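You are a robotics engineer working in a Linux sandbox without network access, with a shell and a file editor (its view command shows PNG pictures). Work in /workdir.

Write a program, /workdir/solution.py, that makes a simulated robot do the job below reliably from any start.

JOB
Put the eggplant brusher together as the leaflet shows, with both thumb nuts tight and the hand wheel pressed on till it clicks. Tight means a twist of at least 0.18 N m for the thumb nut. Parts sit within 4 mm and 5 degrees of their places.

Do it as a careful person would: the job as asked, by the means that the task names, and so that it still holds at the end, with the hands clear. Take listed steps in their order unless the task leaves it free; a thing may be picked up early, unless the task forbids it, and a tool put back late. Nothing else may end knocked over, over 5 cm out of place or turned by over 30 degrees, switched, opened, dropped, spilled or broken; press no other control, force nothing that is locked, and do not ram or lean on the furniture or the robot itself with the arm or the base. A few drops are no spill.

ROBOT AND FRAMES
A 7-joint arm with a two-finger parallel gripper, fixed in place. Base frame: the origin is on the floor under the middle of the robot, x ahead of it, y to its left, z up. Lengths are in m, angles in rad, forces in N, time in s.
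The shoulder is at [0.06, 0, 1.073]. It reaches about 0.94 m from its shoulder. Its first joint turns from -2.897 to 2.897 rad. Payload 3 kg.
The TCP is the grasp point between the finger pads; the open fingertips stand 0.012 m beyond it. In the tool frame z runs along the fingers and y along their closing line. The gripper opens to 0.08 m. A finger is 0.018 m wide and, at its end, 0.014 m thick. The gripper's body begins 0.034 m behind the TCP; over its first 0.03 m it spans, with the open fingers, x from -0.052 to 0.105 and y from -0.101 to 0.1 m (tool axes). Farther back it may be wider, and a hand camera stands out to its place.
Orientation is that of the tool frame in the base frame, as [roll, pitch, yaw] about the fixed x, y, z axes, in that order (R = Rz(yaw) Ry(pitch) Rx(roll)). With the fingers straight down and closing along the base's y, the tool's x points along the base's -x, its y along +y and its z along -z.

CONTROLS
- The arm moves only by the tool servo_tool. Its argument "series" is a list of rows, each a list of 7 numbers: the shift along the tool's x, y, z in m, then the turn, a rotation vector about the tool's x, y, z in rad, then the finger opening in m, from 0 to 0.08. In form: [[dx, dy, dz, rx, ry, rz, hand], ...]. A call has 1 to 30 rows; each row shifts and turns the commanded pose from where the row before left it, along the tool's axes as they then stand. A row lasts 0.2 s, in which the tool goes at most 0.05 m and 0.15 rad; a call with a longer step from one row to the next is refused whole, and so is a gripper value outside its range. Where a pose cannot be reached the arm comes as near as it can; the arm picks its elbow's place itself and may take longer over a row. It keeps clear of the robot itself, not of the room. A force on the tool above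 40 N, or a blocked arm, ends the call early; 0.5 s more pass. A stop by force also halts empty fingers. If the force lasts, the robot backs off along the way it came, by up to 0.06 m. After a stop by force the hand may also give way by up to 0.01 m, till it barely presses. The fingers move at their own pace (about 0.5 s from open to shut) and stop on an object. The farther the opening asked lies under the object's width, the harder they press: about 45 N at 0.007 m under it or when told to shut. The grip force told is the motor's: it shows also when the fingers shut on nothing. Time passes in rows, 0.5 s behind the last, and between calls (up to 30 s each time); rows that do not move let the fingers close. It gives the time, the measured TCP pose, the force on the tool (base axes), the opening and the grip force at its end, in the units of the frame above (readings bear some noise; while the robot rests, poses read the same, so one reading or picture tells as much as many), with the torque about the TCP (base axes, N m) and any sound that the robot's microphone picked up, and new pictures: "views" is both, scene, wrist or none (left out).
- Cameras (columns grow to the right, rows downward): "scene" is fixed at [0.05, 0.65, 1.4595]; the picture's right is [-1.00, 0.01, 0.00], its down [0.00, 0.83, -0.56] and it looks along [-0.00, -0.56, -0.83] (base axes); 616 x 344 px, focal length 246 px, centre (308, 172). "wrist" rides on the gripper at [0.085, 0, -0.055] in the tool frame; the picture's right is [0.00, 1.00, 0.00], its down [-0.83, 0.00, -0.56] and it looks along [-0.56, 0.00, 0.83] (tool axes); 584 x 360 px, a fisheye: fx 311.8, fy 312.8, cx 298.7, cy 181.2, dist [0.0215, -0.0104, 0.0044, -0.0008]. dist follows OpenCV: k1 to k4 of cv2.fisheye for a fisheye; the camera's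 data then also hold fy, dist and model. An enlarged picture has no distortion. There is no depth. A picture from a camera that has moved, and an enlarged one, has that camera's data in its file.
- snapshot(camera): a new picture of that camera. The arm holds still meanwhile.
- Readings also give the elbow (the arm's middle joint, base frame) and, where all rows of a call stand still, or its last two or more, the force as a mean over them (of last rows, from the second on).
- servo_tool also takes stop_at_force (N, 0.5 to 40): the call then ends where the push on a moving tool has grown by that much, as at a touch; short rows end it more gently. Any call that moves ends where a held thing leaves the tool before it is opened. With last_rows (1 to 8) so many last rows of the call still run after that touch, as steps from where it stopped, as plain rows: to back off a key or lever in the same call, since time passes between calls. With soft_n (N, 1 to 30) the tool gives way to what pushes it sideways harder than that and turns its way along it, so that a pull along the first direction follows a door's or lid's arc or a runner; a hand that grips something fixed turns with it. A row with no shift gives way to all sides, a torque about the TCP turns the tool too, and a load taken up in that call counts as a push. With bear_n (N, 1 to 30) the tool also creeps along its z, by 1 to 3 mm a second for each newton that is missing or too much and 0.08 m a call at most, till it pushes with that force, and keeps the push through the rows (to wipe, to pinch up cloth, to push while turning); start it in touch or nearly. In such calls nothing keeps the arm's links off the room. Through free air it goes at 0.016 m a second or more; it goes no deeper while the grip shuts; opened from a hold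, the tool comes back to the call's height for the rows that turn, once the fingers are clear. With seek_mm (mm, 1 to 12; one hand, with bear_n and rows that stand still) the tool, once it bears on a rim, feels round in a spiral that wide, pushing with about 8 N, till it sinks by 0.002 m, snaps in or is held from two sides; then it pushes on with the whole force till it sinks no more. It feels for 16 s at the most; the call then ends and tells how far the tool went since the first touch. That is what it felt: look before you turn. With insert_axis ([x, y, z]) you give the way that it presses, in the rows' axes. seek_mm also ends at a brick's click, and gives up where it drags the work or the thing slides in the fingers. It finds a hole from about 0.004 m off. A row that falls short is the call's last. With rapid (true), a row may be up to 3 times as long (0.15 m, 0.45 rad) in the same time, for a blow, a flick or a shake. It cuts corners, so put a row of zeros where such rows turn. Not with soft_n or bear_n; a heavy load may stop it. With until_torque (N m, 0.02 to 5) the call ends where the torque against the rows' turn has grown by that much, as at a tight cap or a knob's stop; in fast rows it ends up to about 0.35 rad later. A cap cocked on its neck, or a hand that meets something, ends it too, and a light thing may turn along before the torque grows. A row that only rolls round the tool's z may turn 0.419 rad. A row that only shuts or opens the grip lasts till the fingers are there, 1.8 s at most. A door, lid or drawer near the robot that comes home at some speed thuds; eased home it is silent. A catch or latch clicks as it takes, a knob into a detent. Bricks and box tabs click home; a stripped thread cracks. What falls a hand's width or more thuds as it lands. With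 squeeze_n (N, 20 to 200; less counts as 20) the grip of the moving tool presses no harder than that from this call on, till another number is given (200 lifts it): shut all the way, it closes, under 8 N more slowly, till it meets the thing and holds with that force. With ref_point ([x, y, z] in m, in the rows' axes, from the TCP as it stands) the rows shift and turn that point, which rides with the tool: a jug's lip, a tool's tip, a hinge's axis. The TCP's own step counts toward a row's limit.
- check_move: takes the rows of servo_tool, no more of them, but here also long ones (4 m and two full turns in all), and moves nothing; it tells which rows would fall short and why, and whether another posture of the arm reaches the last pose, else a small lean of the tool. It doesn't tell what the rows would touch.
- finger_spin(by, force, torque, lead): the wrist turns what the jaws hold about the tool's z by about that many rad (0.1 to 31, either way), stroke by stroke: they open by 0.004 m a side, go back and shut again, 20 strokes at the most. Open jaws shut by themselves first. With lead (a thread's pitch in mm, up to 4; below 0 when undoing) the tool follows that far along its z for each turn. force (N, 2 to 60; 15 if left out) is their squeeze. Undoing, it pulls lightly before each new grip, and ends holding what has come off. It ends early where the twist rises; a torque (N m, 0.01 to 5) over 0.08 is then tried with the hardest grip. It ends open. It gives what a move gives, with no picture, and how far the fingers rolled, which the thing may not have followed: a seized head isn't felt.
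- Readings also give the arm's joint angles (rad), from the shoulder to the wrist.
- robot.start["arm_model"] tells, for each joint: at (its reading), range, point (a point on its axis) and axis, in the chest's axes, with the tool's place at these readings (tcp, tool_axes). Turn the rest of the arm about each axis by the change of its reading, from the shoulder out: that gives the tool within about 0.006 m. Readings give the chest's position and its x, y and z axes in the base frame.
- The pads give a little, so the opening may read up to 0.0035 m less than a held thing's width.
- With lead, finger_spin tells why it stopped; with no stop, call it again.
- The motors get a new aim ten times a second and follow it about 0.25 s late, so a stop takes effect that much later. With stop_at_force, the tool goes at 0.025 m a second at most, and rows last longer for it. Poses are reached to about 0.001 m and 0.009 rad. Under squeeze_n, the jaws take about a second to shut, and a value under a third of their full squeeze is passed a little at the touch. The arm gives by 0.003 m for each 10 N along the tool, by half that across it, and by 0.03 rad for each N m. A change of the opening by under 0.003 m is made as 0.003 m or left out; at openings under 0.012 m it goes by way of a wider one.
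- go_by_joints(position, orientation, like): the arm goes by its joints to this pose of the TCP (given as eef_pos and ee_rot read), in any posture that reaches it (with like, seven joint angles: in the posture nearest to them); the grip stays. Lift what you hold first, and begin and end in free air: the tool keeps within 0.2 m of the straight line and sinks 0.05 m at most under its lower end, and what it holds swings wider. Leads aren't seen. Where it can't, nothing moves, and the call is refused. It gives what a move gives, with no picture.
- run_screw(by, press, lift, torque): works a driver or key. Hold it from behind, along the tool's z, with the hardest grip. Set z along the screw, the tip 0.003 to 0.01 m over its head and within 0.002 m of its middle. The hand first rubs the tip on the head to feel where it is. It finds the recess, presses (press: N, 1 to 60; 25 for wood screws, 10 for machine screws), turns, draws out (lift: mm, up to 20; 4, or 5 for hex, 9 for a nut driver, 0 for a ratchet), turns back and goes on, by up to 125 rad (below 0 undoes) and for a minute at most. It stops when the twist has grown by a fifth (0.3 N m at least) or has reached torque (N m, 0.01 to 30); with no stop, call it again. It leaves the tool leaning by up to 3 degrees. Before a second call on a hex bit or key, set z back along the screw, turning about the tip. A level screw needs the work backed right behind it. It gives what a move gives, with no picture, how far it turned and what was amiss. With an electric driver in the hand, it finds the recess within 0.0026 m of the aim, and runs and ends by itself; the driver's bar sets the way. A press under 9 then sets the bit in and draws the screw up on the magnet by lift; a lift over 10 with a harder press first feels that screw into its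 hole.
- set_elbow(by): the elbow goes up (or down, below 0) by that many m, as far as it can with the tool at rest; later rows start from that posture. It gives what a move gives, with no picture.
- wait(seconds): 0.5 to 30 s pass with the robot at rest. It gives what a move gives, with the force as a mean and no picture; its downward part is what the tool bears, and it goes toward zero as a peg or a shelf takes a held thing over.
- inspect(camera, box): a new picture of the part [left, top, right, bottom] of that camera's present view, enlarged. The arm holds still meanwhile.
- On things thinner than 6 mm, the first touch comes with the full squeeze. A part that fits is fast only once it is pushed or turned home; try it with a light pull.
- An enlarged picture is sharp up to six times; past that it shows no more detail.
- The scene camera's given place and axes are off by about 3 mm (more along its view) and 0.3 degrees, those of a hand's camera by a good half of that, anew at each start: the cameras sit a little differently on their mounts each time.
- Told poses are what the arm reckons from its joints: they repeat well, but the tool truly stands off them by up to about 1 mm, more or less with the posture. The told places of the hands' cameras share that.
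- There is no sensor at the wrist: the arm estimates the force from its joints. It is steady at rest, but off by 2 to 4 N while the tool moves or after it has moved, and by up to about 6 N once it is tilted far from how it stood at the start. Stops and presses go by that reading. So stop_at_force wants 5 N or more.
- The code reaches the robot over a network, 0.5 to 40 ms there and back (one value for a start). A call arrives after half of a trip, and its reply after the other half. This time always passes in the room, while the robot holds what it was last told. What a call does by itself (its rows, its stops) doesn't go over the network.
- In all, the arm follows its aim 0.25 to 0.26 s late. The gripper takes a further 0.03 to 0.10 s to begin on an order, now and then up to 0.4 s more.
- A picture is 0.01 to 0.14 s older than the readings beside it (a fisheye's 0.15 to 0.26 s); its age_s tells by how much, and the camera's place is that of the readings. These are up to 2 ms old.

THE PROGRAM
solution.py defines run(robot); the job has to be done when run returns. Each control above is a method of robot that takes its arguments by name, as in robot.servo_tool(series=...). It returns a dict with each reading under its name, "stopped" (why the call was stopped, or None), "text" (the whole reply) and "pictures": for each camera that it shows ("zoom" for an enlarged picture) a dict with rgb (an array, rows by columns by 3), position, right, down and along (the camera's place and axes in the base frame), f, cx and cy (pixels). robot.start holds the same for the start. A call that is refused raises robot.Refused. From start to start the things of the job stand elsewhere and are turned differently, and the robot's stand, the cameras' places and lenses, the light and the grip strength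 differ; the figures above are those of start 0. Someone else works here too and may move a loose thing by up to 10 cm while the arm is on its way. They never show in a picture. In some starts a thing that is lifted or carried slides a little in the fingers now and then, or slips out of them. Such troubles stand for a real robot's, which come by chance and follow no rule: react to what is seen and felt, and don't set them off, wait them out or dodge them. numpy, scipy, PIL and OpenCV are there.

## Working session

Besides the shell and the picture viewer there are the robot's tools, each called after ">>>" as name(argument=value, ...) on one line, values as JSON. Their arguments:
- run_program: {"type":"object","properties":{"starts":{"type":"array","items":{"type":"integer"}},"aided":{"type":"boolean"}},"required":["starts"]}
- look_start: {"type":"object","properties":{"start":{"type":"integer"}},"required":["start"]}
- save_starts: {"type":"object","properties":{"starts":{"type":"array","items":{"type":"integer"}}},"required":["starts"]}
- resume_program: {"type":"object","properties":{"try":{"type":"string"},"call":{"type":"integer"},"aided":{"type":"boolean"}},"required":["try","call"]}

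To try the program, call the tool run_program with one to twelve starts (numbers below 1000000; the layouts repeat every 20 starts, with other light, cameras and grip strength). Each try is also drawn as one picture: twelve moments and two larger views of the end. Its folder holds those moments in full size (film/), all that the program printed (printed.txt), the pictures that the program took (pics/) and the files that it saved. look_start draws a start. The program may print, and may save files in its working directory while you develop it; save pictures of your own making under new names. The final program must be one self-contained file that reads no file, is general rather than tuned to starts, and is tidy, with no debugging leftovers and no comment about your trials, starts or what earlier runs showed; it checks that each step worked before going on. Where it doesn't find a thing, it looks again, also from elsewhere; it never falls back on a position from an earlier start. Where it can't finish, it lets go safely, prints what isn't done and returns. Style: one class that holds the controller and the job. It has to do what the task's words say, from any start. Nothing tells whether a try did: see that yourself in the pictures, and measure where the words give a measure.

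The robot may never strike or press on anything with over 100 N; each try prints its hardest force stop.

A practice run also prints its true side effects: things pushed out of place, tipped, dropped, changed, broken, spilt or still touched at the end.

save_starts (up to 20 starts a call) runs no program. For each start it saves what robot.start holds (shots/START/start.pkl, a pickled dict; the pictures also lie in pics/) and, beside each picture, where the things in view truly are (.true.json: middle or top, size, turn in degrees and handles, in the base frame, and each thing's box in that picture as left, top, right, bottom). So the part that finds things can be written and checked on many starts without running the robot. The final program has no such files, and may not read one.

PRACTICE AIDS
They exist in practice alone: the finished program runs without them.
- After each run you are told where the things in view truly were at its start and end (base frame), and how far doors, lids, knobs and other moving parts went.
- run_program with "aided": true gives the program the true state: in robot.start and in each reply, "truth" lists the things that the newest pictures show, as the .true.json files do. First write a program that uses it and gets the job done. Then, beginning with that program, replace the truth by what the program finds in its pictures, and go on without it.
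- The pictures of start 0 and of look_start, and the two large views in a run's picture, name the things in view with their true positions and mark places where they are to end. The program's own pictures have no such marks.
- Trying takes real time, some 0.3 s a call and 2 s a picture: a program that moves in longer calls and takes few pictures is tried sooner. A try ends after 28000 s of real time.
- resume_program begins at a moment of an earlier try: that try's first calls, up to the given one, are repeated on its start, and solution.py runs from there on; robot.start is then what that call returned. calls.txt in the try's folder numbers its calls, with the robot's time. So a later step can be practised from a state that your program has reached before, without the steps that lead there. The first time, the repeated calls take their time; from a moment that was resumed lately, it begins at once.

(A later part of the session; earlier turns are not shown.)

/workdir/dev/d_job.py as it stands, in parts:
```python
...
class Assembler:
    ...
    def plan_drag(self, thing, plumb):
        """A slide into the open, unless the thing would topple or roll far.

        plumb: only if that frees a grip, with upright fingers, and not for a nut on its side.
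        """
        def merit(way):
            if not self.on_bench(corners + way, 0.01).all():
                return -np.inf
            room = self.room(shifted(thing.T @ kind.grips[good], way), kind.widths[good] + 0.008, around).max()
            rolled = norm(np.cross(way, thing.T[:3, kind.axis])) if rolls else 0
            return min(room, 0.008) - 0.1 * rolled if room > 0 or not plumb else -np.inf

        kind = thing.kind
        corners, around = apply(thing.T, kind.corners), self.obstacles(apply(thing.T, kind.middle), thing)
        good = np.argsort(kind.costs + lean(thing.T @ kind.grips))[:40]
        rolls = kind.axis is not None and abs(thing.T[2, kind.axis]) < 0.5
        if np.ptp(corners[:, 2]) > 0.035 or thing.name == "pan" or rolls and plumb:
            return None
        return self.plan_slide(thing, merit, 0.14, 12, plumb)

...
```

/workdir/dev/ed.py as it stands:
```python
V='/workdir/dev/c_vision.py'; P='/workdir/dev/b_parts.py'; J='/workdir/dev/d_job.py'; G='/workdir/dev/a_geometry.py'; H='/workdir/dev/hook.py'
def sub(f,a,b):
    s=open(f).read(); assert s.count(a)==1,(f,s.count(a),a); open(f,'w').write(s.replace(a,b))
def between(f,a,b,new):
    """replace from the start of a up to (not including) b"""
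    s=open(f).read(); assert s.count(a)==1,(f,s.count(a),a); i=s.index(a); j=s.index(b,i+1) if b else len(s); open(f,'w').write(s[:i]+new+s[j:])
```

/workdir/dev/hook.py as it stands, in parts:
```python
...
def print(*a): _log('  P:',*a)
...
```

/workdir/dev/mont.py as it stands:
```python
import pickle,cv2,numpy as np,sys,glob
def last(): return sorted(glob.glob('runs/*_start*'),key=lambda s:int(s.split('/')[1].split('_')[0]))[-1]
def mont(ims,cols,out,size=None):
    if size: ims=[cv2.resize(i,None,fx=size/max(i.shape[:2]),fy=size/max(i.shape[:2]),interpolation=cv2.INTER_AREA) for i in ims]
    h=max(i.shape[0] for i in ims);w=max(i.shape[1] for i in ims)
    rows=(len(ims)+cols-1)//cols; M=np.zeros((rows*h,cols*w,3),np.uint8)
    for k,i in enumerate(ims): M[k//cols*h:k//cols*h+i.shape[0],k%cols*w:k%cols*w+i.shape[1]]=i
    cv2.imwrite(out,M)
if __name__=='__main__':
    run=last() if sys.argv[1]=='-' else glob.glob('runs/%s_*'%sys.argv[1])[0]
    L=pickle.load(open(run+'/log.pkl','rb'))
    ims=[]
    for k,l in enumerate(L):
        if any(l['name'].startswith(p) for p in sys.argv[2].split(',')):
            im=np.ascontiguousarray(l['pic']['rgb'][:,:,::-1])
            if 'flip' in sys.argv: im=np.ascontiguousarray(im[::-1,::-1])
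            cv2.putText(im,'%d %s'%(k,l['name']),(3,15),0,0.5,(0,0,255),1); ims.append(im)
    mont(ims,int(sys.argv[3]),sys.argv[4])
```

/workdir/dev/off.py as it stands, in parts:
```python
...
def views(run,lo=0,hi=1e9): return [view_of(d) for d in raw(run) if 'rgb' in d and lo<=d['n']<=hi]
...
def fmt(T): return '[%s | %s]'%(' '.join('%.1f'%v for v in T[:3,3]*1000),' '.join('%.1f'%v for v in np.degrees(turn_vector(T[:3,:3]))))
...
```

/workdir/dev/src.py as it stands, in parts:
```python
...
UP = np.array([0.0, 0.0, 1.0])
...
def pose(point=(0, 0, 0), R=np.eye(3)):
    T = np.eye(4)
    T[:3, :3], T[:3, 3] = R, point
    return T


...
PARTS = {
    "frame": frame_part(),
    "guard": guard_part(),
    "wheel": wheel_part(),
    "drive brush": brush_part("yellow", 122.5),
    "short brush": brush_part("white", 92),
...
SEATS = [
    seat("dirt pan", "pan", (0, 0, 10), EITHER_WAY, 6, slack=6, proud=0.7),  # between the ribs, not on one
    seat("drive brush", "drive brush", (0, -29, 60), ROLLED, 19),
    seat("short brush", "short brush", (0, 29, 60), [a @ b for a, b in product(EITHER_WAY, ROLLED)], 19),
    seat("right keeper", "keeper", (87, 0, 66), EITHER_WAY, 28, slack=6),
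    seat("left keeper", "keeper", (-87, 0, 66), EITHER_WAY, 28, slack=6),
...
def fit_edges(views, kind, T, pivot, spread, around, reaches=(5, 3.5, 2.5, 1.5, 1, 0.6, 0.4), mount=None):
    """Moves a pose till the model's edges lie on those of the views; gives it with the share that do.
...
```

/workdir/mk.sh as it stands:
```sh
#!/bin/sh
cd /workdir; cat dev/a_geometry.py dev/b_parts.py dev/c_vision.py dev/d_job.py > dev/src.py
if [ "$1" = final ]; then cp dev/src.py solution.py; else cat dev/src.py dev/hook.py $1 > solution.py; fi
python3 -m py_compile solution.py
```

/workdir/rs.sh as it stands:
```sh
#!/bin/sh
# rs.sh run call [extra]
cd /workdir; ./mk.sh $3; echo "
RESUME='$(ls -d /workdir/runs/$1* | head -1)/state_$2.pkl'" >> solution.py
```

>>> resume_program(try="057_start407", call=102, aided=true)

```text
start 407: the program ran to its end; ended at 246 s after 49 calls; force stops 0; side effects: none; picture: runs/059_start407/film.png
truly, at the start (base frame, m): brusher frame middle [0.706, -0.111, 0.791], turned -85.0 degrees; dirt pan middle [0.736, -0.292, 0.751], turned -164.0 degrees; drive brush middle [0.711, 0.125, 0.769], turned -107.0 degrees; short brush middle [0.677, 0.064, 0.769], turned -107.0 degrees; bearing keeper middle [0.514, 0.077, 0.75], turned 13.0 degrees; bearing keeper middle [0.579, -0.079, 0.758], turned 1.0 degrees; splash guard middle [0.589, -0.213, 0.79], turned -89.0 degrees; thumb nut middle [0.458, -0.139, 0.748], turned 20.0 degrees; thumb nut middle [0.475, -0.256, 0.748], turned 67.0 degrees; hand wheel middle [0.556, -0.322, 0.775], turned -179.0 degrees; seed packet middle [0.565, 0.254, 0.749], turned -86.0 degrees; brown mailer right inner wall middle [0.59, 0.341, 0.741], turned to -0.0 degrees (shut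 90.0, open 0.0); brown mailer right front ear middle [0.512, 0.421, 0.741], turned to -0.0 degrees (shut 90.0, open 0.0); brown mailer right wall top middle [0.59, 0.374, 0.741], turned to -0.0 degrees (shut 90.0, open 0.0)
truly, at the end (base frame, m): brusher frame middle [0.706, -0.111, 0.791], turned -85.0 degrees; dirt pan middle [0.706, -0.111, 0.761], turned -85.0 degrees; drive brush middle [0.711, 0.125, 0.769], turned -107.0 degrees; short brush middle [0.677, 0.064, 0.769], turned -107.0 degrees; bearing keeper middle [0.514, 0.077, 0.75], turned 13.0 degrees; bearing keeper middle [0.579, -0.079, 0.758], turned 1.0 degrees; splash guard middle [0.589, -0.213, 0.79], turned -89.0 degrees; thumb nut middle [0.458, -0.139, 0.748], turned 20.0 degrees; thumb nut middle [0.475, -0.256, 0.748], turned 67.0 degrees; hand wheel middle [0.556, -0.322, 0.775], turned -179.0 degrees; fittings board middle [0.557, -0.192, 0.752], turned -89.0 degrees; roller rest middle [0.687, 0.097, 0.747], turned -107.0 degrees; brusher leaflet middle [0.941, -0.027, 0.873], turned -90.0 degrees
truly, parts that move: brown mailer right inner wall turns from 90 (shut) to 0 (open) degrees: -0 at the start, -0 to -0 on the way, -0 at the end; brown mailer right front ear turns from 90 (shut) to 0 (open) degrees: -0 at the start, -0 to -0 on the way, -0 at the end; brown mailer right wall top turns from 90 (shut) to 0 (open) degrees: -0 at the start, -0 to -0 on the way, -0 at the end
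```

```bash
cd /workdir && cut -c1-170 runs/059*/log.txt
```

```text
--- dirt pan try 0 at #52
survey #52-62 6.2s fra:6 gua:6 boa:8 whe:6 dri:10 sho:8 pan:20 kee:9 kee:9 nut:6 nut:7 pac:6 pac:7 d3
locate #62-69 1.8s pan tilt 4.6 z 12.1 err [ 2.  -1.3  1. ] d5
plan_seat #69-69 0.3s pan cost 12 lean 5/0 at [  0. -44.  20.] margin 12.0/8.0
  still_there #72-74 0.1s [0.0 0.2 -0.5 | -0.2 -0.0 -0.2]q0.84 f0.72 seen 0.92 d6
  check_hold #77-79 0.4s REF gap 2.6 [-1.1 -0.5 -0.2 | -0.3 -0.2 0.1] q0.82 d7
  sight_frame #83-83 0.1s [-0.9 -1.0 0.0 | 0.0 0.0 0.1]q0.82 f0.58 seen 0.49 d8
  check_hold #83-85 0.5s firm gap 2.6 [0.1 -0.2 -0.1 | 0.8 0.4 0.1] q0.94 d9
  check_hold #87-89 0.5s SLID gap 2.6 [-1.5 0.1 -0.1 | 0.2 -0.3 -0.0] q0.91 d10
insert #90-91 0.0s short -1.1 force [-0.4, -0.7, 5.0]
  sight_frame #101-101 0.1s [0.7 0.5 -0.0 | 0.0 -0.0 -0.1]q0.65 f0.67 seen 1.18 d11
confirm #94-101 0.6s dirt pan [-0.6 -0.5 -0.3 | -0.5 0.6 0.2] q0.97 f0.90 seen 1.81 d13
  P: The dirt pan is in place.
  P: The brusher is assembled.
calls 101 cpu 11
```

```bash
cd /workdir && for f in runs/0[345]*_start*/log.txt; do n=$(echo $f | sed 's/.*start\([0-9]*\).*/\1/'); if [ $((n%20)) = 7 ] || echo $f | grep -q 057_; then echo $f $(grep -m1 '^calibrate' $f | cut -c1-110) $(grep -m1 '^survey' $f | cut -c20-80); fi; done | sed 's/runs.//; s/.log.txt//'
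```

```text
031_start247 calibrate #6-25 2.7s bench 0.7407 mount [-0.9 -1.1 2.4 | 0.1 -0.2 -0.1] err [0.6 0.3 0.7] fra:1 gua:1 boa:8 whe:2 dri:2 sho:1 pan:4 kee:4 kee:4 nut:1 n
036_start287 calibrate #9-28 2.9s bench 0.7403 mount [1.6 -0.2 1.1 | 0.1 0.1 0.0] err [-0.1 -0.4 0.3] fra:1 gua:1 boa:8 whe:1 dri:2 sho:2 pan:2 kee:1 kee:1 nut:1 n
042_start307 calibrate #3-22 5.4s bench 0.7400 mount [-0.3 -0.4 -0.3 | -0.2 -0.1 -0.0] err [-0.6 0.7 0. ] fra:1 gua:1 boa:8 whe:2 dri:2 sho:2 pan:2 kee:1 kee:3 nut:2
051_start347 calibrate #3-22 3.0s bench 0.7400 mount [-0.9 0.6 1.5 | 0.1 0.1 0.1] err [0.3 0.5 0. ] fra:1 gua:1 boa:8 whe:2 dri:1 sho:1 pan:4 kee:0 kee:1 nut:1
056_start387 calibrate #3-22 4.5s bench 0.7404 mount [1.6 -1.0 5.3 | 0.1 -0.0 -0.1] err [-0.1 2.2 0.4] fra:2 gua:2 boa:8 whe:3 dri:2 sho:2 pan:4 kee:2 kee:2 nut:2
057_start382 calibrate #6-25 3.9s bench 0.7400 mount [-1.4 -0.4 1.7 | 0.1 -0.1 -0.0] err [-1.9 0.1 -0. ] fra:2 gua:2 boa:8 whe:2 dri:2 sho:2 pan:2 kee:2 kee:2 nut:1
057_start397 calibrate #3-22 3.8s bench 0.7396 mount [0.9 -0.6 1.6 | 0.0 -0.0 -0.0] err [ 0.1 -1. -0.4] fra:1 gua:2 boa:9 whe:2 dri:3 sho:2 pan:2 kee:2 kee:1 nut:2
057_start400 calibrate #3-22 3.9s bench 0.7406 mount [-1.3 -1.8 0.6 | 0.2 -0.3 -0.1] err [-0. -0.2 0.6] fra:1 gua:1 boa:8 whe:2 dri:2 sho:3 pan:2 kee:3 kee:1 nut:1
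057_start401 calibrate #10-29 3.7s bench 0.7397 mount [-1.2 -1.6 0.8 | -0.1 0.1 0.1] err [-0.3 -0.9 -0.3] fra:1 gua:2 boa:8 whe:8 dri:2 sho:1 pan:2 kee:2 kee:1 nut:0
057_start403 calibrate #10-29 4.0s bench 0.7398 mount [-0.4 -0.1 4.1 | -0.0 -0.1 -0.0] err [ 0.1 0.4 -0.2] fra:0 gua:1 boa:9 whe:2 dri:2 sho:1 pan:3 kee:0 kee:1 nut:1
057_start404 calibrate #3-22 4.2s bench 0.7403 mount [0.5 -2.5 1.7 | -0.2 0.1 0.1] err [ 0.1 -0.9 0.3] fra:1 gua:1 boa:8 whe:2 dri:1 sho:1 pan:2 kee:1 kee:2 nut:1
057_start405 calibrate #3-22 2.7s bench 0.7397 mount [-0.7 -0.9 -1.8 | 0.1 -0.1 -0.0] err [-0.9 -0.7 -0.3] fra:2 gua:1 boa:9 whe:3 dri:2 sho:2 pan:2 kee:2 kee:2 nut:2
057_start406 calibrate #3-22 3.1s bench 0.7402 mount [0.2 -0.8 1.3 | 0.1 -0.0 -0.0] err [0.4 0.3 0.2] fra:1 gua:1 boa:8 whe:8 dri:1 sho:1 pan:3 kee:2 kee:1 nut:1
057_start407 calibrate #3-22 3.4s bench 0.7419 mount [0.5 -0.6 -3.3 | -0.2 -0.0 -0.0] err [ 2.5 -1.7 1.9] fra:6 gua:6 boa:9 whe:6 dri:10 sho:8 pan:7 kee:9 kee:9 nut:6
057_start408 calibrate #3-22 3.9s bench 0.7398 mount [0.0 -0.4 0.5 | -0.0 -0.0 -0.0] err [ 0.2 0.4 -0.2] fra:0 gua:2 boa:9 whe:2 dri:1 sho:1 pan:3 kee:2 kee:6 nut:2
057_start409 calibrate #3-22 2.8s bench 0.7400 mount [0.8 -1.0 3.2 | -0.2 -0.2 -0.2] err [ 1.4 -0.1 0. ] fra:1 gua:1 boa:8 whe:1 dri:1 sho:1 pan:2 kee:2 kee:2 nut:2
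057_start410 calibrate #3-22 4.6s bench 0.7399 mount [-0.9 -0.4 0.2 | 0.1 -0.0 0.0] err [-1.7 0.5 -0.1] fra:3 gua:3 boa:9 whe:4 dri:4 sho:4 pan:5 kee:4 kee:2 nut:4
058_start407 calibrate #3-22 4.3s bench 0.7416 mount [0.6 -0.5 -3.1 | -0.2 -0.1 -0.1] err [ 2.1 -1.8 1.6] fra:6 gua:6 boa:9 whe:6 dri:10 sho:7 pan:6 kee:9 kee:9 nut:5
059_start407 fra:6 gua:6 boa:8 whe:6 dri:10 sho:8 pan:20 kee:9 kee:9 nut:6
```

```bash
cd /workdir && export OMP_NUM_THREADS=1 && sed -n 1,30p runs/057_start407/calls.txt | cut -c1-150; python3 - <<'E'
exec(open('dev/off.py').read())
for run in ('057_start407','056_start387','057_start410'):
    vs=views(run,4,32)
    print(run)
    for v in vs:
        t=v.told; print('  ',v.d['n'],np.round(t[:3,3],3),'head %.0f elev %.0f'%(np.degrees(np.arctan2(t[1,2],t[0,2])),np.degrees(np.arcsin(-t[2,2]))),'f %.0f'%v.f,v.shape)
    tr=vs[0].d['truth']['brusher frame'][0]; print(tr)
E
```

```text
1 2.3 s go_by_joints
2 3.3 s wait
3 3.3 s inspect
4 8.7 s go_by_joints
5 9.7 s wait
6 9.7 s inspect
7 17.3 s go_by_joints
8 18.4 s wait
9 18.4 s inspect
10 21.8 s go_by_joints
11 22.8 s wait
12 22.8 s inspect
13 26.2 s go_by_joints
14 27.2 s wait
15 27.3 s inspect
16 31.5 s servo_tool
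17 36.8 s go_by_joints
18 37.6 s servo_tool
19 39.5 s servo_tool
20 41.9 s servo_tool
21 42.8 s servo_tool
22 44.2 s servo_tool
23 45.2 s servo_tool
24 48.0 s go_by_joints
25 49.0 s wait
26 49.1 s inspect
27 50.7 s go_by_joints
28 51.7 s wait
29 51.7 s inspect
30 53.4 s go_by_joints
057_start407
   6 [ 0.899 -0.137  1.115] head 171 elev 56 f 600 (584, 584)
   9 [0.798 0.05  1.115] head -114 elev 56 f 603 (584, 584)
   12 [ 0.554 -0.081  1.114] head -9 elev 56 f 601 (584, 584)
   15 [ 0.744 -0.282  1.114] head 96 elev 56 f 600 (584, 584)
   26 [ 0.475 -0.229  1.222] head -29 elev 69 f 523 (584, 584)
   29 [ 0.494 -0.075  1.223] head -11 elev 69 f 524 (584, 584)
   32 [0.532 0.092 1.222] head 10 elev 69 f 524 (584, 584)
{'name': 'brusher frame', 'centre': [0.706, -0.111, 0.791], 'size': [0.192, 0.14, 0.102], 'yaw': -85.0, 'tilt': 0, 'foot_top_z': [0.74, 0.842]}
056_start387
   6 [ 0.892 -0.132  1.118] head 170 elev 56 f 600 (584, 584)
   9 [0.791 0.055 1.119] head -114 elev 56 f 600 (584, 584)
   12 [ 0.547 -0.077  1.118] head -9 elev 56 f 601 (584, 584)
   15 [ 0.738 -0.278  1.119] head 96 elev 56 f 601 (584, 584)
   26 [ 0.473 -0.226  1.221] head -29 elev 69 f 524 (584, 584)
   29 [ 0.491 -0.072  1.221] head -10 elev 69 f 523 (584, 584)
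   32 [0.528 0.093 1.221] head 11 elev 69 f 525 (584, 584)
{'name': 'brusher frame', 'centre': [0.706, -0.111, 0.791], 'size': [0.192, 0.14, 0.102], 'yaw': -85.0, 'tilt': 0, 'foot_top_z': [0.74, 0.842]}
057_start410
   6 [ 0.797 -0.239  1.113] head 162 elev 56 f 601 (584, 584)
   9 [ 0.725 -0.039  1.113] head -123 elev 56 f 601 (584, 584)
   12 [ 0.465 -0.132  1.113] head -18 elev 56 f 601 (584, 584)
   15 [ 0.622 -0.36   1.114] head 87 elev 56 f 600 (584, 584)
   26 [ 0.381 -0.254  1.22 ] head -39 elev 69 f 524 (584, 584)
   29 [ 0.415 -0.108  1.22 ] head -18 elev 69 f 524 (584, 584)
   32 [0.474 0.046 1.221] head 6 elev 69 f 522 (584, 584)
{'name': 'brusher frame', 'centre': [0.625, -0.172, 0.791], 'size': [0.192, 0.14, 0.102], 'yaw': -169.0, 'tilt': 0, 'foot_top_z': [0.74, 0.842]}
```

```bash
cd /workdir && export OMP_NUM_THREADS=1 && python3 - <<'E'
exec(open('dev/off.py').read())
for run in ('057_start407','056_start387','057_start410'):
    vs=views(run,4,72); print(run)
    tr=vs[0].d['truth']['brusher frame'][0]; kind=PARTS['frame']
    F=dict(vs[-1].d['things'])['frame']; T0=pose(np.array(tr['centre'])*(1,1,0)+.74*UP,F[:3,:3])
    for v in vs:
        T,q=fit_edges([v],kind,F,F,(8,8,.01,.01,.01,2),[],(8,6,4,3,2,1.5,1,.7,.5))
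        print('  ',v.d['n'],'q%.2f'%q,np.round((T-T0)[:3,3]*1000,1),end=';')
    print()
    for sel in (vs[:4],vs[4:7],vs):
        m=np.eye(4)
        for v in sel: v.T=v.told
        T,q=fit_edges(sel,kind,T0,T0,(.01,.01,.01,.01,.01,1),[],(8,6,4,3,2,1.5,1,.7,.5,.5),m)
        print('   mount',fmt(m),'q%.2f'%q)
E
```

```text
057_start407
   6 q0.59 [ 2.4 -0.9  1.9];   9 q0.65 [ 2.8 -1.8  1.9];   12 q0.64 [ 3.4 -2.3  1.9];   15 q0.64 [ 2.8 -1.   1.9];   26 q0.86 [ 2.3 -5.7  1.9];   29 q0.85 [ 3.3 -4.9  1.9];   32 q0.87 [ 4.3 -3.2  1.9];   36 q0.67 [ 2.5 -0.6  1.9];   39 q0.69 [ 1.1 -1.3  1.9];   44 q0.91 [-0.8 -2.   1.9];   49 q0.39 [ 0.5 -0.2  1.9];   56 q0.85 [ 3.4 -3.8  1.9];   59 q0.77 [ 3.8 -2.4  1.9];   62 q0.90 [ 3.4 -1.   1.9];   66 q0.80 [ 1.3 -0.9  1.9];   69 q0.74 [ 1.8 -3.1  1.9];
   mount [0.6 0.3 -8.3 | -0.1 0.0 0.1] q0.39
   mount [2.4 -2.0 -2.8 | 0.2 0.2 -0.2] q0.86
   mount [-3.8 -2.2 -3.8 | -0.3 1.0 -0.1] q0.48
056_start387
   6 q0.59 [0.5 2.5 0.4];   9 q0.56 [-1.2  3.3  0.4];   12 q0.63 [-1.5  1.6  0.4];   15 q0.54 [1.6 1.8 0.4];   26 q0.86 [-0.5  2.1  0.4];   29 q0.77 [-0.6  2.1  0.4];   32 q0.82 [-1.   2.1  0.4];   36 q0.67 [0.6 1.8 0.4];   39 q0.74 [0.5 1.8 0.4];   44 q0.91 [0.6 2.3 0.4];   49 q0.66 [0.3 1.3 0.4];   53 q0.53 [-0.5  1.8  0.4];   55 q0.53 [-0.5  1.8  0.4];   59 q0.34 [-1.9  1.7  0.4];   68 q0.55 [-0.1  1.8  0.4];   71 q0.72 [-0.   1.8  0.4];
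   mount [1.5 -1.9 -0.5 | -0.2 0.1 -0.1] q0.49
   mount [-0.3 -0.1 4.8 | 0.1 -0.0 0.0] q0.81
   mount [1.1 -3.9 4.3 | -0.4 -0.2 0.0] q0.46
057_start410
   6 q0.73 [-2.9 -0.3 -0.1];   9 q0.65 [-1.3 -1.  -0.1];   12 q0.74 [-0.9  1.5 -0.1];   15 q0.88 [-2.9  1.5 -0.1];   26 q0.78 [-3.1  2.  -0.1];   29 q0.90 [-3.1  1.4 -0.1];   32 q0.93 [-2.3  0.3 -0.1];   36 q0.74 [-2.7  1.3 -0.1];   39 q0.75 [-2.4  0.2 -0.1];   44 q0.00 [-2.8 -0.1 -0.1];   49 q0.00 [-2.8 -0.1 -0.1];   56 q0.78 [-3.1  0.3 -0.1];   59 q0.74 [-2.7  0.  -0.1];   62 q0.86 [-1.8 -0.7 -0.1];   66 q0.60 [-1.3 -0.3 -0.1];   69 q0.67 [-1.6  1.1 -0.1];
   mount [-2.0 -1.3 -0.2 | 0.0 -0.2 0.3] q0.49
   mount [-0.5 1.6 -0.0 | -0.1 -0.1 0.2] q0.88
   mount [0.7 2.2 -0.2 | 0.2 -0.4 0.4] q0.52
```

```bash
cd /workdir && sed -n 20,38p runs/056_start398/log.txt | cut -c1-170; python3 - <<'E'
exec(open('dev/off.py').read())
import glob
fs=sorted(glob.glob('runs/056_start398/d*loc_drive*'))[2:6]
mont([cv2.imread(f) for f in fs],4,'v/a.png',420)
E
```

```text
  check_hold #86-88 0.3s REF gap 41.1 [0.0 -0.6 -0.5 | 0.0 0.3 -0.1] q0.92 d17
   DROP drive brush at row 6 of 20
  P: the drive brush slipped out of the fingers
recover #90-91 0.0s 
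--- drive brush try 1 at #91
survey #91-101 2.6s fra:0 gua:1 boa:8 whe:2 dri:2 sho:2 kee:4 kee:2 nut:2 nut:3 pac:129 pac:2 d20
locate #101-108 1.4s drive brush tilt 0.0 z 20.7 err [ 0.9  0.4 -0. ] d22
plan_seat #108-108 4.0s drive brush none
plan_aside #108-108 0.0s drive brush none
plan_aside #108-108 0.0s drive brush none
  P: the drive brush can't be brought to lie so that it can be taken
recover #108-108 0.0s 
--- drive brush try 2 at #108
locate #108-115 1.5s drive brush tilt 0.0 z 20.7 err [ 0.9  0.3 -0. ] d24
plan_seat #115-115 4.0s drive brush none
plan_aside #115-115 0.0s drive brush none
plan_aside #115-115 0.0s drive brush none
  P: the drive brush can't be brought to lie so that it can be taken
recover #115-115 0.0s 
```

View /workdir/v/a.png

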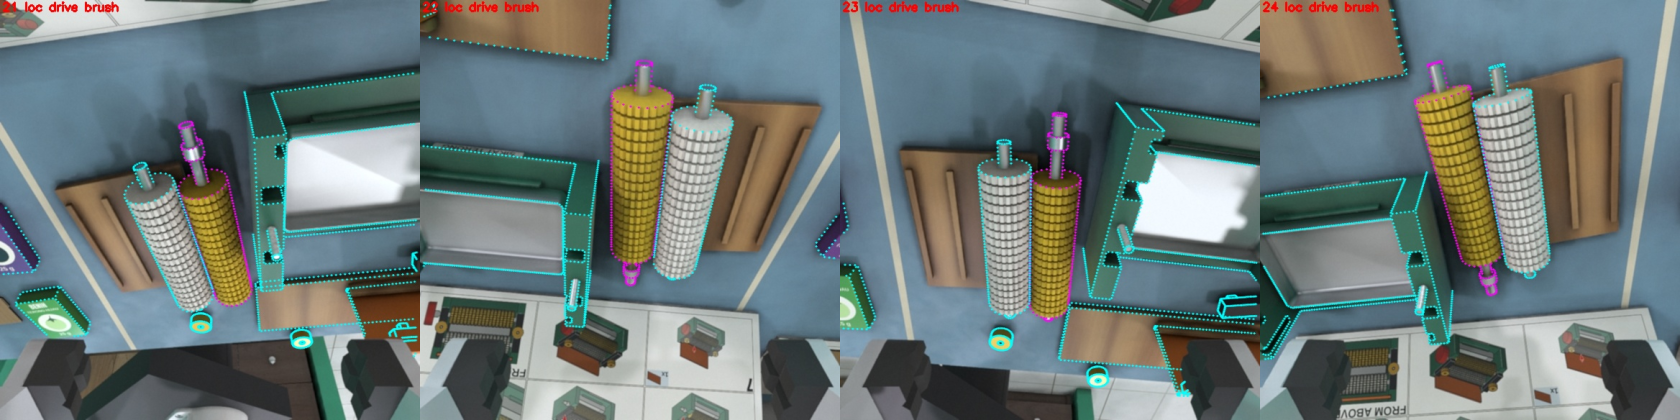

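```bash
cd /workdir && python3 - <<'E'
exec(open('dev/ed.py').read())
sub(J,'''        if np.ptp(corners[:, 2]) > 0.035 or thing.name == "pan" or rolls and plumb:''','''        if np.ptp(corners[:, 2]) > (0.045 if rolls else 0.035) or thing.name == "pan" or rolls and plumb:''')
sub(J,"and not for a nut on its side.","and not for a round thing on its side.")
E
cat > dev/x_three.py <<'E'
Assembler.open_seats=property(lambda s:[x for x in SEATS[:3] if not any(t.seat is x for t in s.things)])
E
./rs.sh 056_start398 91 dev/x_three.py
```

```text
(no output)
```

>>> resume_program(try="056_start398", call=91, aided=true)

```text
start 398: the program ran to its end; ended at 320 s after 106 calls; force stops 0; side effects: none; picture: runs/060_start398/film.png
truly, at the start (base frame, m): brusher frame middle [0.623, 0.267, 0.791], turned -46.0 degrees; dirt pan middle [0.781, 0.151, 0.751], turned 147.0 degrees; drive brush middle [0.424, 0.405, 0.769], turned -40.0 degrees; short brush middle [0.466, 0.349, 0.769], turned -40.0 degrees; bearing keeper middle [0.623, 0.109, 0.75], turned 57.0 degrees; bearing keeper middle [0.519, -0.01, 0.75], turned -136.0 degrees; splash guard middle [0.57, 0.089, 0.79], turned -45.0 degrees; thumb nut middle [0.404, 0.108, 0.748], turned 24.0 degrees; thumb nut middle [0.352, 0.242, 0.748], turned 60.0 degrees; hand wheel middle [0.622, -0.012, 0.775], turned -135.0 degrees; seed packet middle [0.255, 0.402, 0.749], turned -41.0 degrees; seed packet middle [0.347, 0.494, 0.749], turned -48.0 degrees; brown mailer right inner wall middle [0.211, 0.482, 0.741], turned to -0.0 degrees (shut 90.0, open 0.0); roller rest middle [0.439, 0.371, 0.747], turned -40.0 degrees; brown mailer right wall top middle [0.188, 0.505, 0.741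], turned to -0.0 degrees (shut 90.0, open 0.0); brown mailer right outer wall middle [0.164, 0.529, 0.741], turned to -0.0 degrees (shut 90.0, open 0.0)
truly, at the end (base frame, m): brusher frame middle [0.623, 0.267, 0.791], turned -46.0 degrees; dirt pan middle [0.624, 0.268, 0.761], turned 134.0 degrees; drive brush middle [0.614, 0.235, 0.801], turned -136.0 degrees; short brush middle [0.645, 0.287, 0.801], turned -136.0 degrees; bearing keeper middle [0.623, 0.109, 0.75], turned 57.0 degrees; bearing keeper middle [0.519, -0.01, 0.75], turned -136.0 degrees; splash guard middle [0.566, 0.084, 0.79], turned -42.0 degrees; thumb nut middle [0.404, 0.108, 0.748], turned 24.0 degrees; thumb nut middle [0.352, 0.242, 0.748], turned 60.0 degrees; hand wheel middle [0.622, -0.014, 0.775], turned -133.0 degrees; fittings board middle [0.528, 0.076, 0.752], turned -42.0 degrees; brusher leaflet middle [0.705, 0.491, 0.873], turned -46.0 degrees; roller rest middle [0.439, 0.372, 0.747], turned -40.0 degrees
truly, parts that move: brown mailer right inner wall turns from 90 (shut) to 0 (open) degrees: -0 at the start, -0 to -0 on the way, -0 at the end; brown mailer right wall top turns from 90 (shut) to 0 (open) degrees: -0 at the start, -0 to -0 on the way, -0 at the end; brown mailer right outer wall turns from 90 (shut) to 0 (open) degrees: -0 at the start, -0 to -0 on the way, -0 at the end; brown mailer right back ear turns from 90 (shut) to 0 (open) degrees: 0 at the start, 0 to 0 on the way, 0 at the end
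```

```bash
cd /workdir && cut -c1-170 runs/060*/log.txt | head -60
```

```text
--- drive brush try 0 at #91
survey #91-101 1.7s fra:1 gua:2 boa:8 whe:1 dri:1 sho:1 kee:4 kee:1 nut:2 nut:3 pac:2 pac:2 d3
locate #101-108 1.0s drive brush tilt 0.0 z 20.9 err [0.9 0.1 0.1] d5
plan_seat #108-108 3.0s drive brush none
plan_aside #108-108 0.0s drive brush none
plan_drag #108-108 1.1s way [-11. -33.   0.] lean 0 cost 41
  still_there #111-113 0.1s [-0.3 0.8 -0.1 | 0.0 -0.0 0.0]q0.79 f0.94 seen 0.76 d6
drag #108-119 0.2s 
locate #119-126 1.3s drive brush tilt 0.0 z 20.7 err [ 0.3  0.5 -0. ] d8
plan_seat #126-126 0.9s drive brush cost 32 lean 10/0 at [-45.  -1.   6.] margin 12.0/8.0
  still_there #129-131 0.1s [-0.8 0.5 0.0 | -0.0 0.0 0.1]q0.86 f0.88 seen 0.97 d9
  check_hold #134-136 0.3s REF gap 41.5 [0.0 -0.5 -0.2 | 0.0 -0.7 -0.6] q0.86 d10
  sight_frame #140-140 0.1s [-0.2 -0.9 -0.0 | -0.0 -0.0 -0.0]q0.71 f0.67 seen 0.62 d11
  check_hold #140-142 0.2s firm gap 41.5 [0.0 0.2 0.2 | -0.0 0.1 0.2] q0.87 d12
  check_hold #144-146 0.2s firm gap 41.5 [0.0 -0.1 -0.2 | -0.0 -0.2 -0.1] q0.85 d13
insert #147-148 0.0s short 0.4 force [-2.1, -0.6, 0.3]
  sight_frame #158-158 0.2s [0.5 0.5 -0.0 | 0.0 -0.0 0.1]q0.77 f0.79 seen 1.46 d14
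confirm #151-158 0.8s drive brush [1.1 -0.2 -0.0 | -0.0 0.1 0.4] q0.90 f0.89 seen 1.97 d16
  P: The drive brush is in place.
--- short brush try 0 at #158
locate #158-165 1.0s short brush tilt 0.0 z 28.6 err [ 0.4  0.5 -0.2] d18
plan_seat #165-165 1.0s short brush cost 37 lean 10/0 at [0. 1. 6.] margin 8.0/3.6
  still_there #168-170 0.1s [-0.3 0.0 0.1 | 0.0 -0.0 0.0]q0.94 f0.86 seen 1.00 d19
  check_hold #173-175 0.2s REF gap 41.3 [0.1 -0.6 -0.3 | -0.0 -0.3 0.4] q0.89 d20
  sight_frame #179-179 0.1s [0.3 -1.3 -0.0 | 0.0 0.0 -0.1]q0.80 f0.58 seen 0.45 d21
  check_hold #179-181 0.2s firm gap 41.3 [-0.0 0.1 0.1 | 0.0 -0.2 0.0] q0.98 d22
  check_hold #183-185 0.2s firm gap 41.3 [-0.0 0.0 -0.0 | 0.0 -0.1 -0.1] q0.94 d23
insert #186-187 0.0s short 0.4 force [-3.2, -1.4, 4.6]
  sight_frame #197-197 0.2s [0.4 0.4 0.0 | 0.0 0.0 0.0]q0.75 f0.70 seen 1.53 d24
confirm #190-197 0.6s short brush [1.3 1.3 -0.4 | 0.0 -0.7 -0.2] q0.72 f0.83 seen 0.73 d26
  P: The short brush is in place.
  P: The brusher is assembled.
calls 197 cpu 15
```

```bash
cd /workdir && export OMP_NUM_THREADS=1 && grep -l Traceback runs/0[3-6]*/log.txt | tr '\n' ' '; echo; for f in $(grep -l Traceback runs/0[4-6]*/log.txt); do echo $f; grep -A40 Traceback $f | tail -5 | cut -c1-160; done; ./mk.sh final; awk 'length>120' solution.py; cat dev/a_geometry.py
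```

```text
runs/042_start300/log.txt runs/042_start302/log.txt runs/042_start303/log.txt runs/042_start306/log.txt runs/042_start307/log.txt runs/042_start308/log.txt runs/042_start309/log.txt runs/042_start313/log.txt runs/042_start316/log.txt runs/042_start325/log.txt runs/042_start334/log.txt runs/042_start335/log.txt 
runs/042_start300/log.txt
    _pickle.dump(d,open('state_%d.pkl'%s.robot.n,'wb')); raise _Done()
                                                         ^^^^^^^^^^^^^
<run_path>._Done

calls 391 cpu 62
runs/042_start302/log.txt
    _pickle.dump(d,open('state_%d.pkl'%s.robot.n,'wb')); raise _Done()
                                                         ^^^^^^^^^^^^^
<run_path>._Done

calls 405 cpu 72
runs/042_start303/log.txt
    _pickle.dump(d,open('state_%d.pkl'%s.robot.n,'wb')); raise _Done()
                                                         ^^^^^^^^^^^^^
<run_path>._Done

calls 562 cpu 103
runs/042_start306/log.txt
    _pickle.dump(d,open('state_%d.pkl'%s.robot.n,'wb')); raise _Done()
                                                         ^^^^^^^^^^^^^
<run_path>._Done

calls 500 cpu 101
runs/042_start307/log.txt
    _pickle.dump(d,open('state_%d.pkl'%s.robot.n,'wb')); raise _Done()
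                                                         ^^^^^^^^^^^^^
<run_path>._Done

calls 416 cpu 95
runs/042_start308/log.txt
    _pickle.dump(d,open('state_%d.pkl'%s.robot.n,'wb')); raise _Done()
                                                         ^^^^^^^^^^^^^
<run_path>._Done

calls 503 cpu 122
runs/042_start309/log.txt
    _pickle.dump(d,open('state_%d.pkl'%s.robot.n,'wb')); raise _Done()
                                                         ^^^^^^^^^^^^^
<run_path>._Done

calls 423 cpu 74
runs/042_start313/log.txt
    _pickle.dump(d,open('state_%d.pkl'%s.robot.n,'wb')); raise _Done()
                                                         ^^^^^^^^^^^^^
<run_path>._Done

calls 431 cpu 71
runs/042_start316/log.txt
    _pickle.dump(d,open('state_%d.pkl'%s.robot.n,'wb')); raise _Done()
                                                         ^^^^^^^^^^^^^
<run_path>._Done

calls 451 cpu 76
runs/042_start325/log.txt
    _pickle.dump(d,open('state_%d.pkl'%s.robot.n,'wb')); raise _Done()
                                                         ^^^^^^^^^^^^^
<run_path>._Done

calls 438 cpu 70
runs/042_start334/log.txt
    _pickle.dump(d,open('state_%d.pkl'%s.robot.n,'wb')); raise _Done()
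                                                         ^^^^^^^^^^^^^
<run_path>._Done

calls 499 cpu 83
runs/042_start335/log.txt
    _pickle.dump(d,open('state_%d.pkl'%s.robot.n,'wb')); raise _Done()
                                                         ^^^^^^^^^^^^^
<run_path>._Done

calls 483 cpu 88
"""Assembles the eggplant brusher: pan, brushes, keepers, thumb nuts, hand wheel, splash guard.

Every thing is found by its colour and outline in the hand camera's pictures and then measured by
fitting its edges. Grips are chosen against a block model of the hand and of what stands around.
Drawings of the parts are in mm and degrees; all else is in m and rad.
"""
from itertools import islice, product
from types import SimpleNamespace as Bag

import cv2
import numpy as np
from scipy.spatial.transform import Rotation

MM = 1e-3
UP = np.array([0.0, 0.0, 1.0])
DOWN = np.diag([-1.0, 1.0, -1.0])  # the tool's axes with the fingers straight down
MOST_LEAN = 62  # degrees by which the fingers may be off plumb
inv = np.linalg.inv
norm = np.linalg.norm


# ---------------------------------------------------------------- geometry

def turn(vector):
    return Rotation.from_rotvec(vector).as_matrix()


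def turn_vector(R):
    return Rotation.from_matrix(R).as_rotvec()


def angles(x=0, y=0, z=0):
    """A turn in degrees about x, then y, then z."""
    return Rotation.from_euler("xyz", [x, y, z], degrees=True).as_matrix()


def pose(point=(0, 0, 0), R=np.eye(3)):
    T = np.eye(4)
    T[:3, :3], T[:3, 3] = R, point
    return T


def drawn(x, y, z, R=np.eye(3)):
    """A pose given in mm."""
    return pose(np.array([x, y, z]) * MM, R)


def shifted(T, by):
    T = T.copy()
    T[..., :3, 3] += by
    return T


def blend(A, B, share):
    """The pose at a share of the straight way from one pose to another."""
    swing = turn_vector(A[:3, :3].T @ B[:3, :3]) * np.clip(share, 0, 1)
    return pose(A[:3, 3] + share * (B[:3, 3] - A[:3, 3]), A[:3, :3] @ turn(swing))


def apply(T, points):
    return np.asarray(points) @ T[:3, :3].T + T[:3, 3]


def unit(v):
    return v / np.maximum(norm(v, axis=-1, keepdims=True), 1e-12)


def lean(T):
    """By how many degrees the fingers of a tool pose are off plumb."""
    return np.degrees(np.arccos(np.clip(-T[..., 2, 2], -1, 1)))


def hull(points):
    return cv2.convexHull(np.float32(points[:, :2]))[:, 0]


def inset(outline, points):
    """How far points lie inside a convex outline, seen from above."""
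    sides = unit(np.roll(outline, -1, 0) - outline)
    inward = np.c_[-sides[:, 1], sides[:, 0]]
    return (points[..., :2] @ inward.T - (outline * inward).sum(1)).min(-1)


def prism(outline, z0, z1, R=np.eye(3)):
    """A convex solid; each edge holds its two ends and the normals of its two faces."""
    n = len(outline)
    low, high = (np.c_[np.array(outline, float), np.full(n, z)] * MM @ R.T for z in (z0, z1))
    following = np.roll(np.arange(n), -1)
    up = np.tile(R[:, 2], (n, 1))
    side = unit(np.cross(low[following] - low, up))
    normals = np.vstack([side, -up[:1], up[:1]])
    edges = np.concatenate([np.stack([low, low[following], side, -up], 1),
                            np.stack([high, high[following], side, up], 1),
                            np.stack([low[following], high[following], side, side[following]], 1)])
    return Bag(corners=np.vstack([low, high]), normals=normals, edges=edges,
               offsets=(normals * np.vstack([low, low[:1], high[:1]])).sum(1))


def box(x0, x1, y0, y1, z0, z1):
    (x0, x1), (y0, y1) = sorted((x0, x1)), sorted((y0, y1))
    return prism([(x0, y0), (x1, y0), (x1, y1), (x0, y1)], z0, z1)


def cylinder(radius, z0, z1, R=np.eye(3), centre=(0, 0), sides=24):
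    a = np.arange(sides) * 2 * np.pi / sides
    return prism(np.c_[np.cos(a), np.sin(a)] * radius + centre, z0, z1, R)


def hole(radius, z, facing, R=np.eye(3)):
    """The edges of a hole's rim in a face that looks along +z or -z."""
    edges = cylinder(radius, z - 1, z, R, sides=16).edges[16:32]
    edges[:, 2], edges[:, 3] = 0, R[:, 2] * facing
    return edges


def blocks(rows):
    """Boxes for collision and sight tests, from rows of x, y and z ranges."""
    spans = np.array(rows, float).reshape(-1, 3, 2) * MM
    return Bag(centres=spans.mean(2), halves=np.abs(spans[..., 1] - spans[..., 0]) / 2,
               axes=np.tile(np.eye(3), (len(spans), 1, 1)))


def gather(items):
    """One set of blocks from (blocks, pose) pairs."""
    return Bag(centres=np.vstack([apply(T, b.centres) for b, T in items]),
               halves=np.vstack([b.halves for b, _ in items]),
               axes=np.concatenate([T[:3, :3] @ b.axes for b, T in items]))


def block_corners(b):
    signs = np.array(list(product((-1, 1), repeat=3)))
    return b.centres[:, None] + (signs * b.halves[:, None]) @ b.axes.transpose(0, 2, 1)


def clearance(poses, body, around):
    """For each pose of a body its distance from the blocks around, up to 0.03; below 0 it overlaps."""
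    R = np.einsum("nji,mjk->nmki", poses[:, :3, :3], around.axes)
    offset = np.einsum("nji,nmj->nmi", poses[:, :3, :3], around.centres - poses[:, None, :3, 3])
    between = offset[:, :, None] - body.centres
    spread = np.abs(R)
    gaps = np.maximum(
        (np.abs(between) - body.halves - np.einsum("nmki,mk->nmi", spread, around.halves)[:, :, None]).max(3),
        (np.abs(between @ R.swapaxes(2, 3)) - body.halves @ spread.swapaxes(2, 3) - around.halves[:, None]).max(3))
    n, m, k = np.nonzero(gaps < 0.01)
    edgewise = unit(np.cross(np.eye(3)[None, :, None], R[n, m][:, None]).reshape(-1, 9, 3))
    more = (np.abs(edgewise @ between[n, m, k][..., None]) - np.abs(edgewise) @ body.halves[k][..., None]
            - np.abs(edgewise @ R[n, m].swapaxes(1, 2)) @ around.halves[m][..., None])[..., 0]
    gaps[n, m, k] = np.maximum(gaps[n, m, k], np.where(norm(edgewise, axis=2) > 0.5, more, -1).max(1))
    return np.minimum(gaps.min((1, 2)), 0.03)


def behind_blocks(around, points, eye):
    """Which points the blocks hide from the eye."""
    start = np.einsum("nmi,mij->nmj", points[:, None] - around.centres, around.axes)
    way = np.einsum("ni,mij->nmj", eye - points, around.axes)
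    way[np.abs(way) < 1e-9] = 1e-9
    slack = np.sign(way) * np.maximum(around.halves - 0.3 * MM, 0.1 * MM)
    enter, leave = ((-slack - start) / way).max(2), ((slack - start) / way).min(2)
    return (np.minimum(leave, 0.95) > np.maximum(enter, 0.005)).any(1)


def behind_solids(solids, points, eye):
    """Which points the convex solids hide from the eye."""
    hidden = np.zeros(len(points), bool)
    for solid in solids:
        way = (eye - points) @ solid.normals.T
        way[np.abs(way) < 1e-9] = 1e-9
        t = (solid.offsets - 0.15 * MM - points @ solid.normals.T) / way
        hidden |= np.where(way > 0, t, 1).min(1) > np.maximum(np.where(way < 0, t, 0).max(1), 0)
    return hidden
```

```bash
cd /workdir && export OMP_NUM_THREADS=1 && (timeout 560 python3 dev/sim3.py 0 > /tmp/s0.txt 2>&1 & timeout 560 python3 dev/sim3.py 180 > /tmp/s180.txt 2>&1; wait); wc -l /tmp/s0.txt /tmp/s180.txt; grep -h 'FAIL\|Error' /tmp/s0.txt /tmp/s180.txt | cut -c1-200; grep -v '\[\]' /tmp/s0.txt | cut -c1-160
```

```text
  20 /tmp/s0.txt
  20 /tmp/s180.txt
  40 total
0 1 r0.764 moved 32/13 ['splash guard(t0): shift[ -9. -31.]/13 ok1']
0 4 r0.747 moved 17/8 ['splash guard(t0): shift[ -3. -17.]/-8 ok0']
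0 5 r0.686 moved 58/5 ['left keeper(t0): shift[51. 27.]/5 aside269 ok60']
0 11 r0.675 moved 20/0 ['left thumb nut(t0): shift[-16.  11.]/0 aside72 ok0']
```

```bash
cd /workdir && ./mk.sh final && cp solution.py /workdir/dev/final_a.py && md5sum solution.py && grep -n -i 'open(\|pickle\|imwrite\|debug\|trial[^s]\|start [0-9]' solution.py; ls runs | grep -o 'start4[0-9][0-9]' | sort -u | tr '\n' ' '
```

```text
7c6376a0c0f31e5e9821b7bc77a8213d  solution.py
start400 start401 start403 start404 start405 start406 start407 start408 start409 start410 
```

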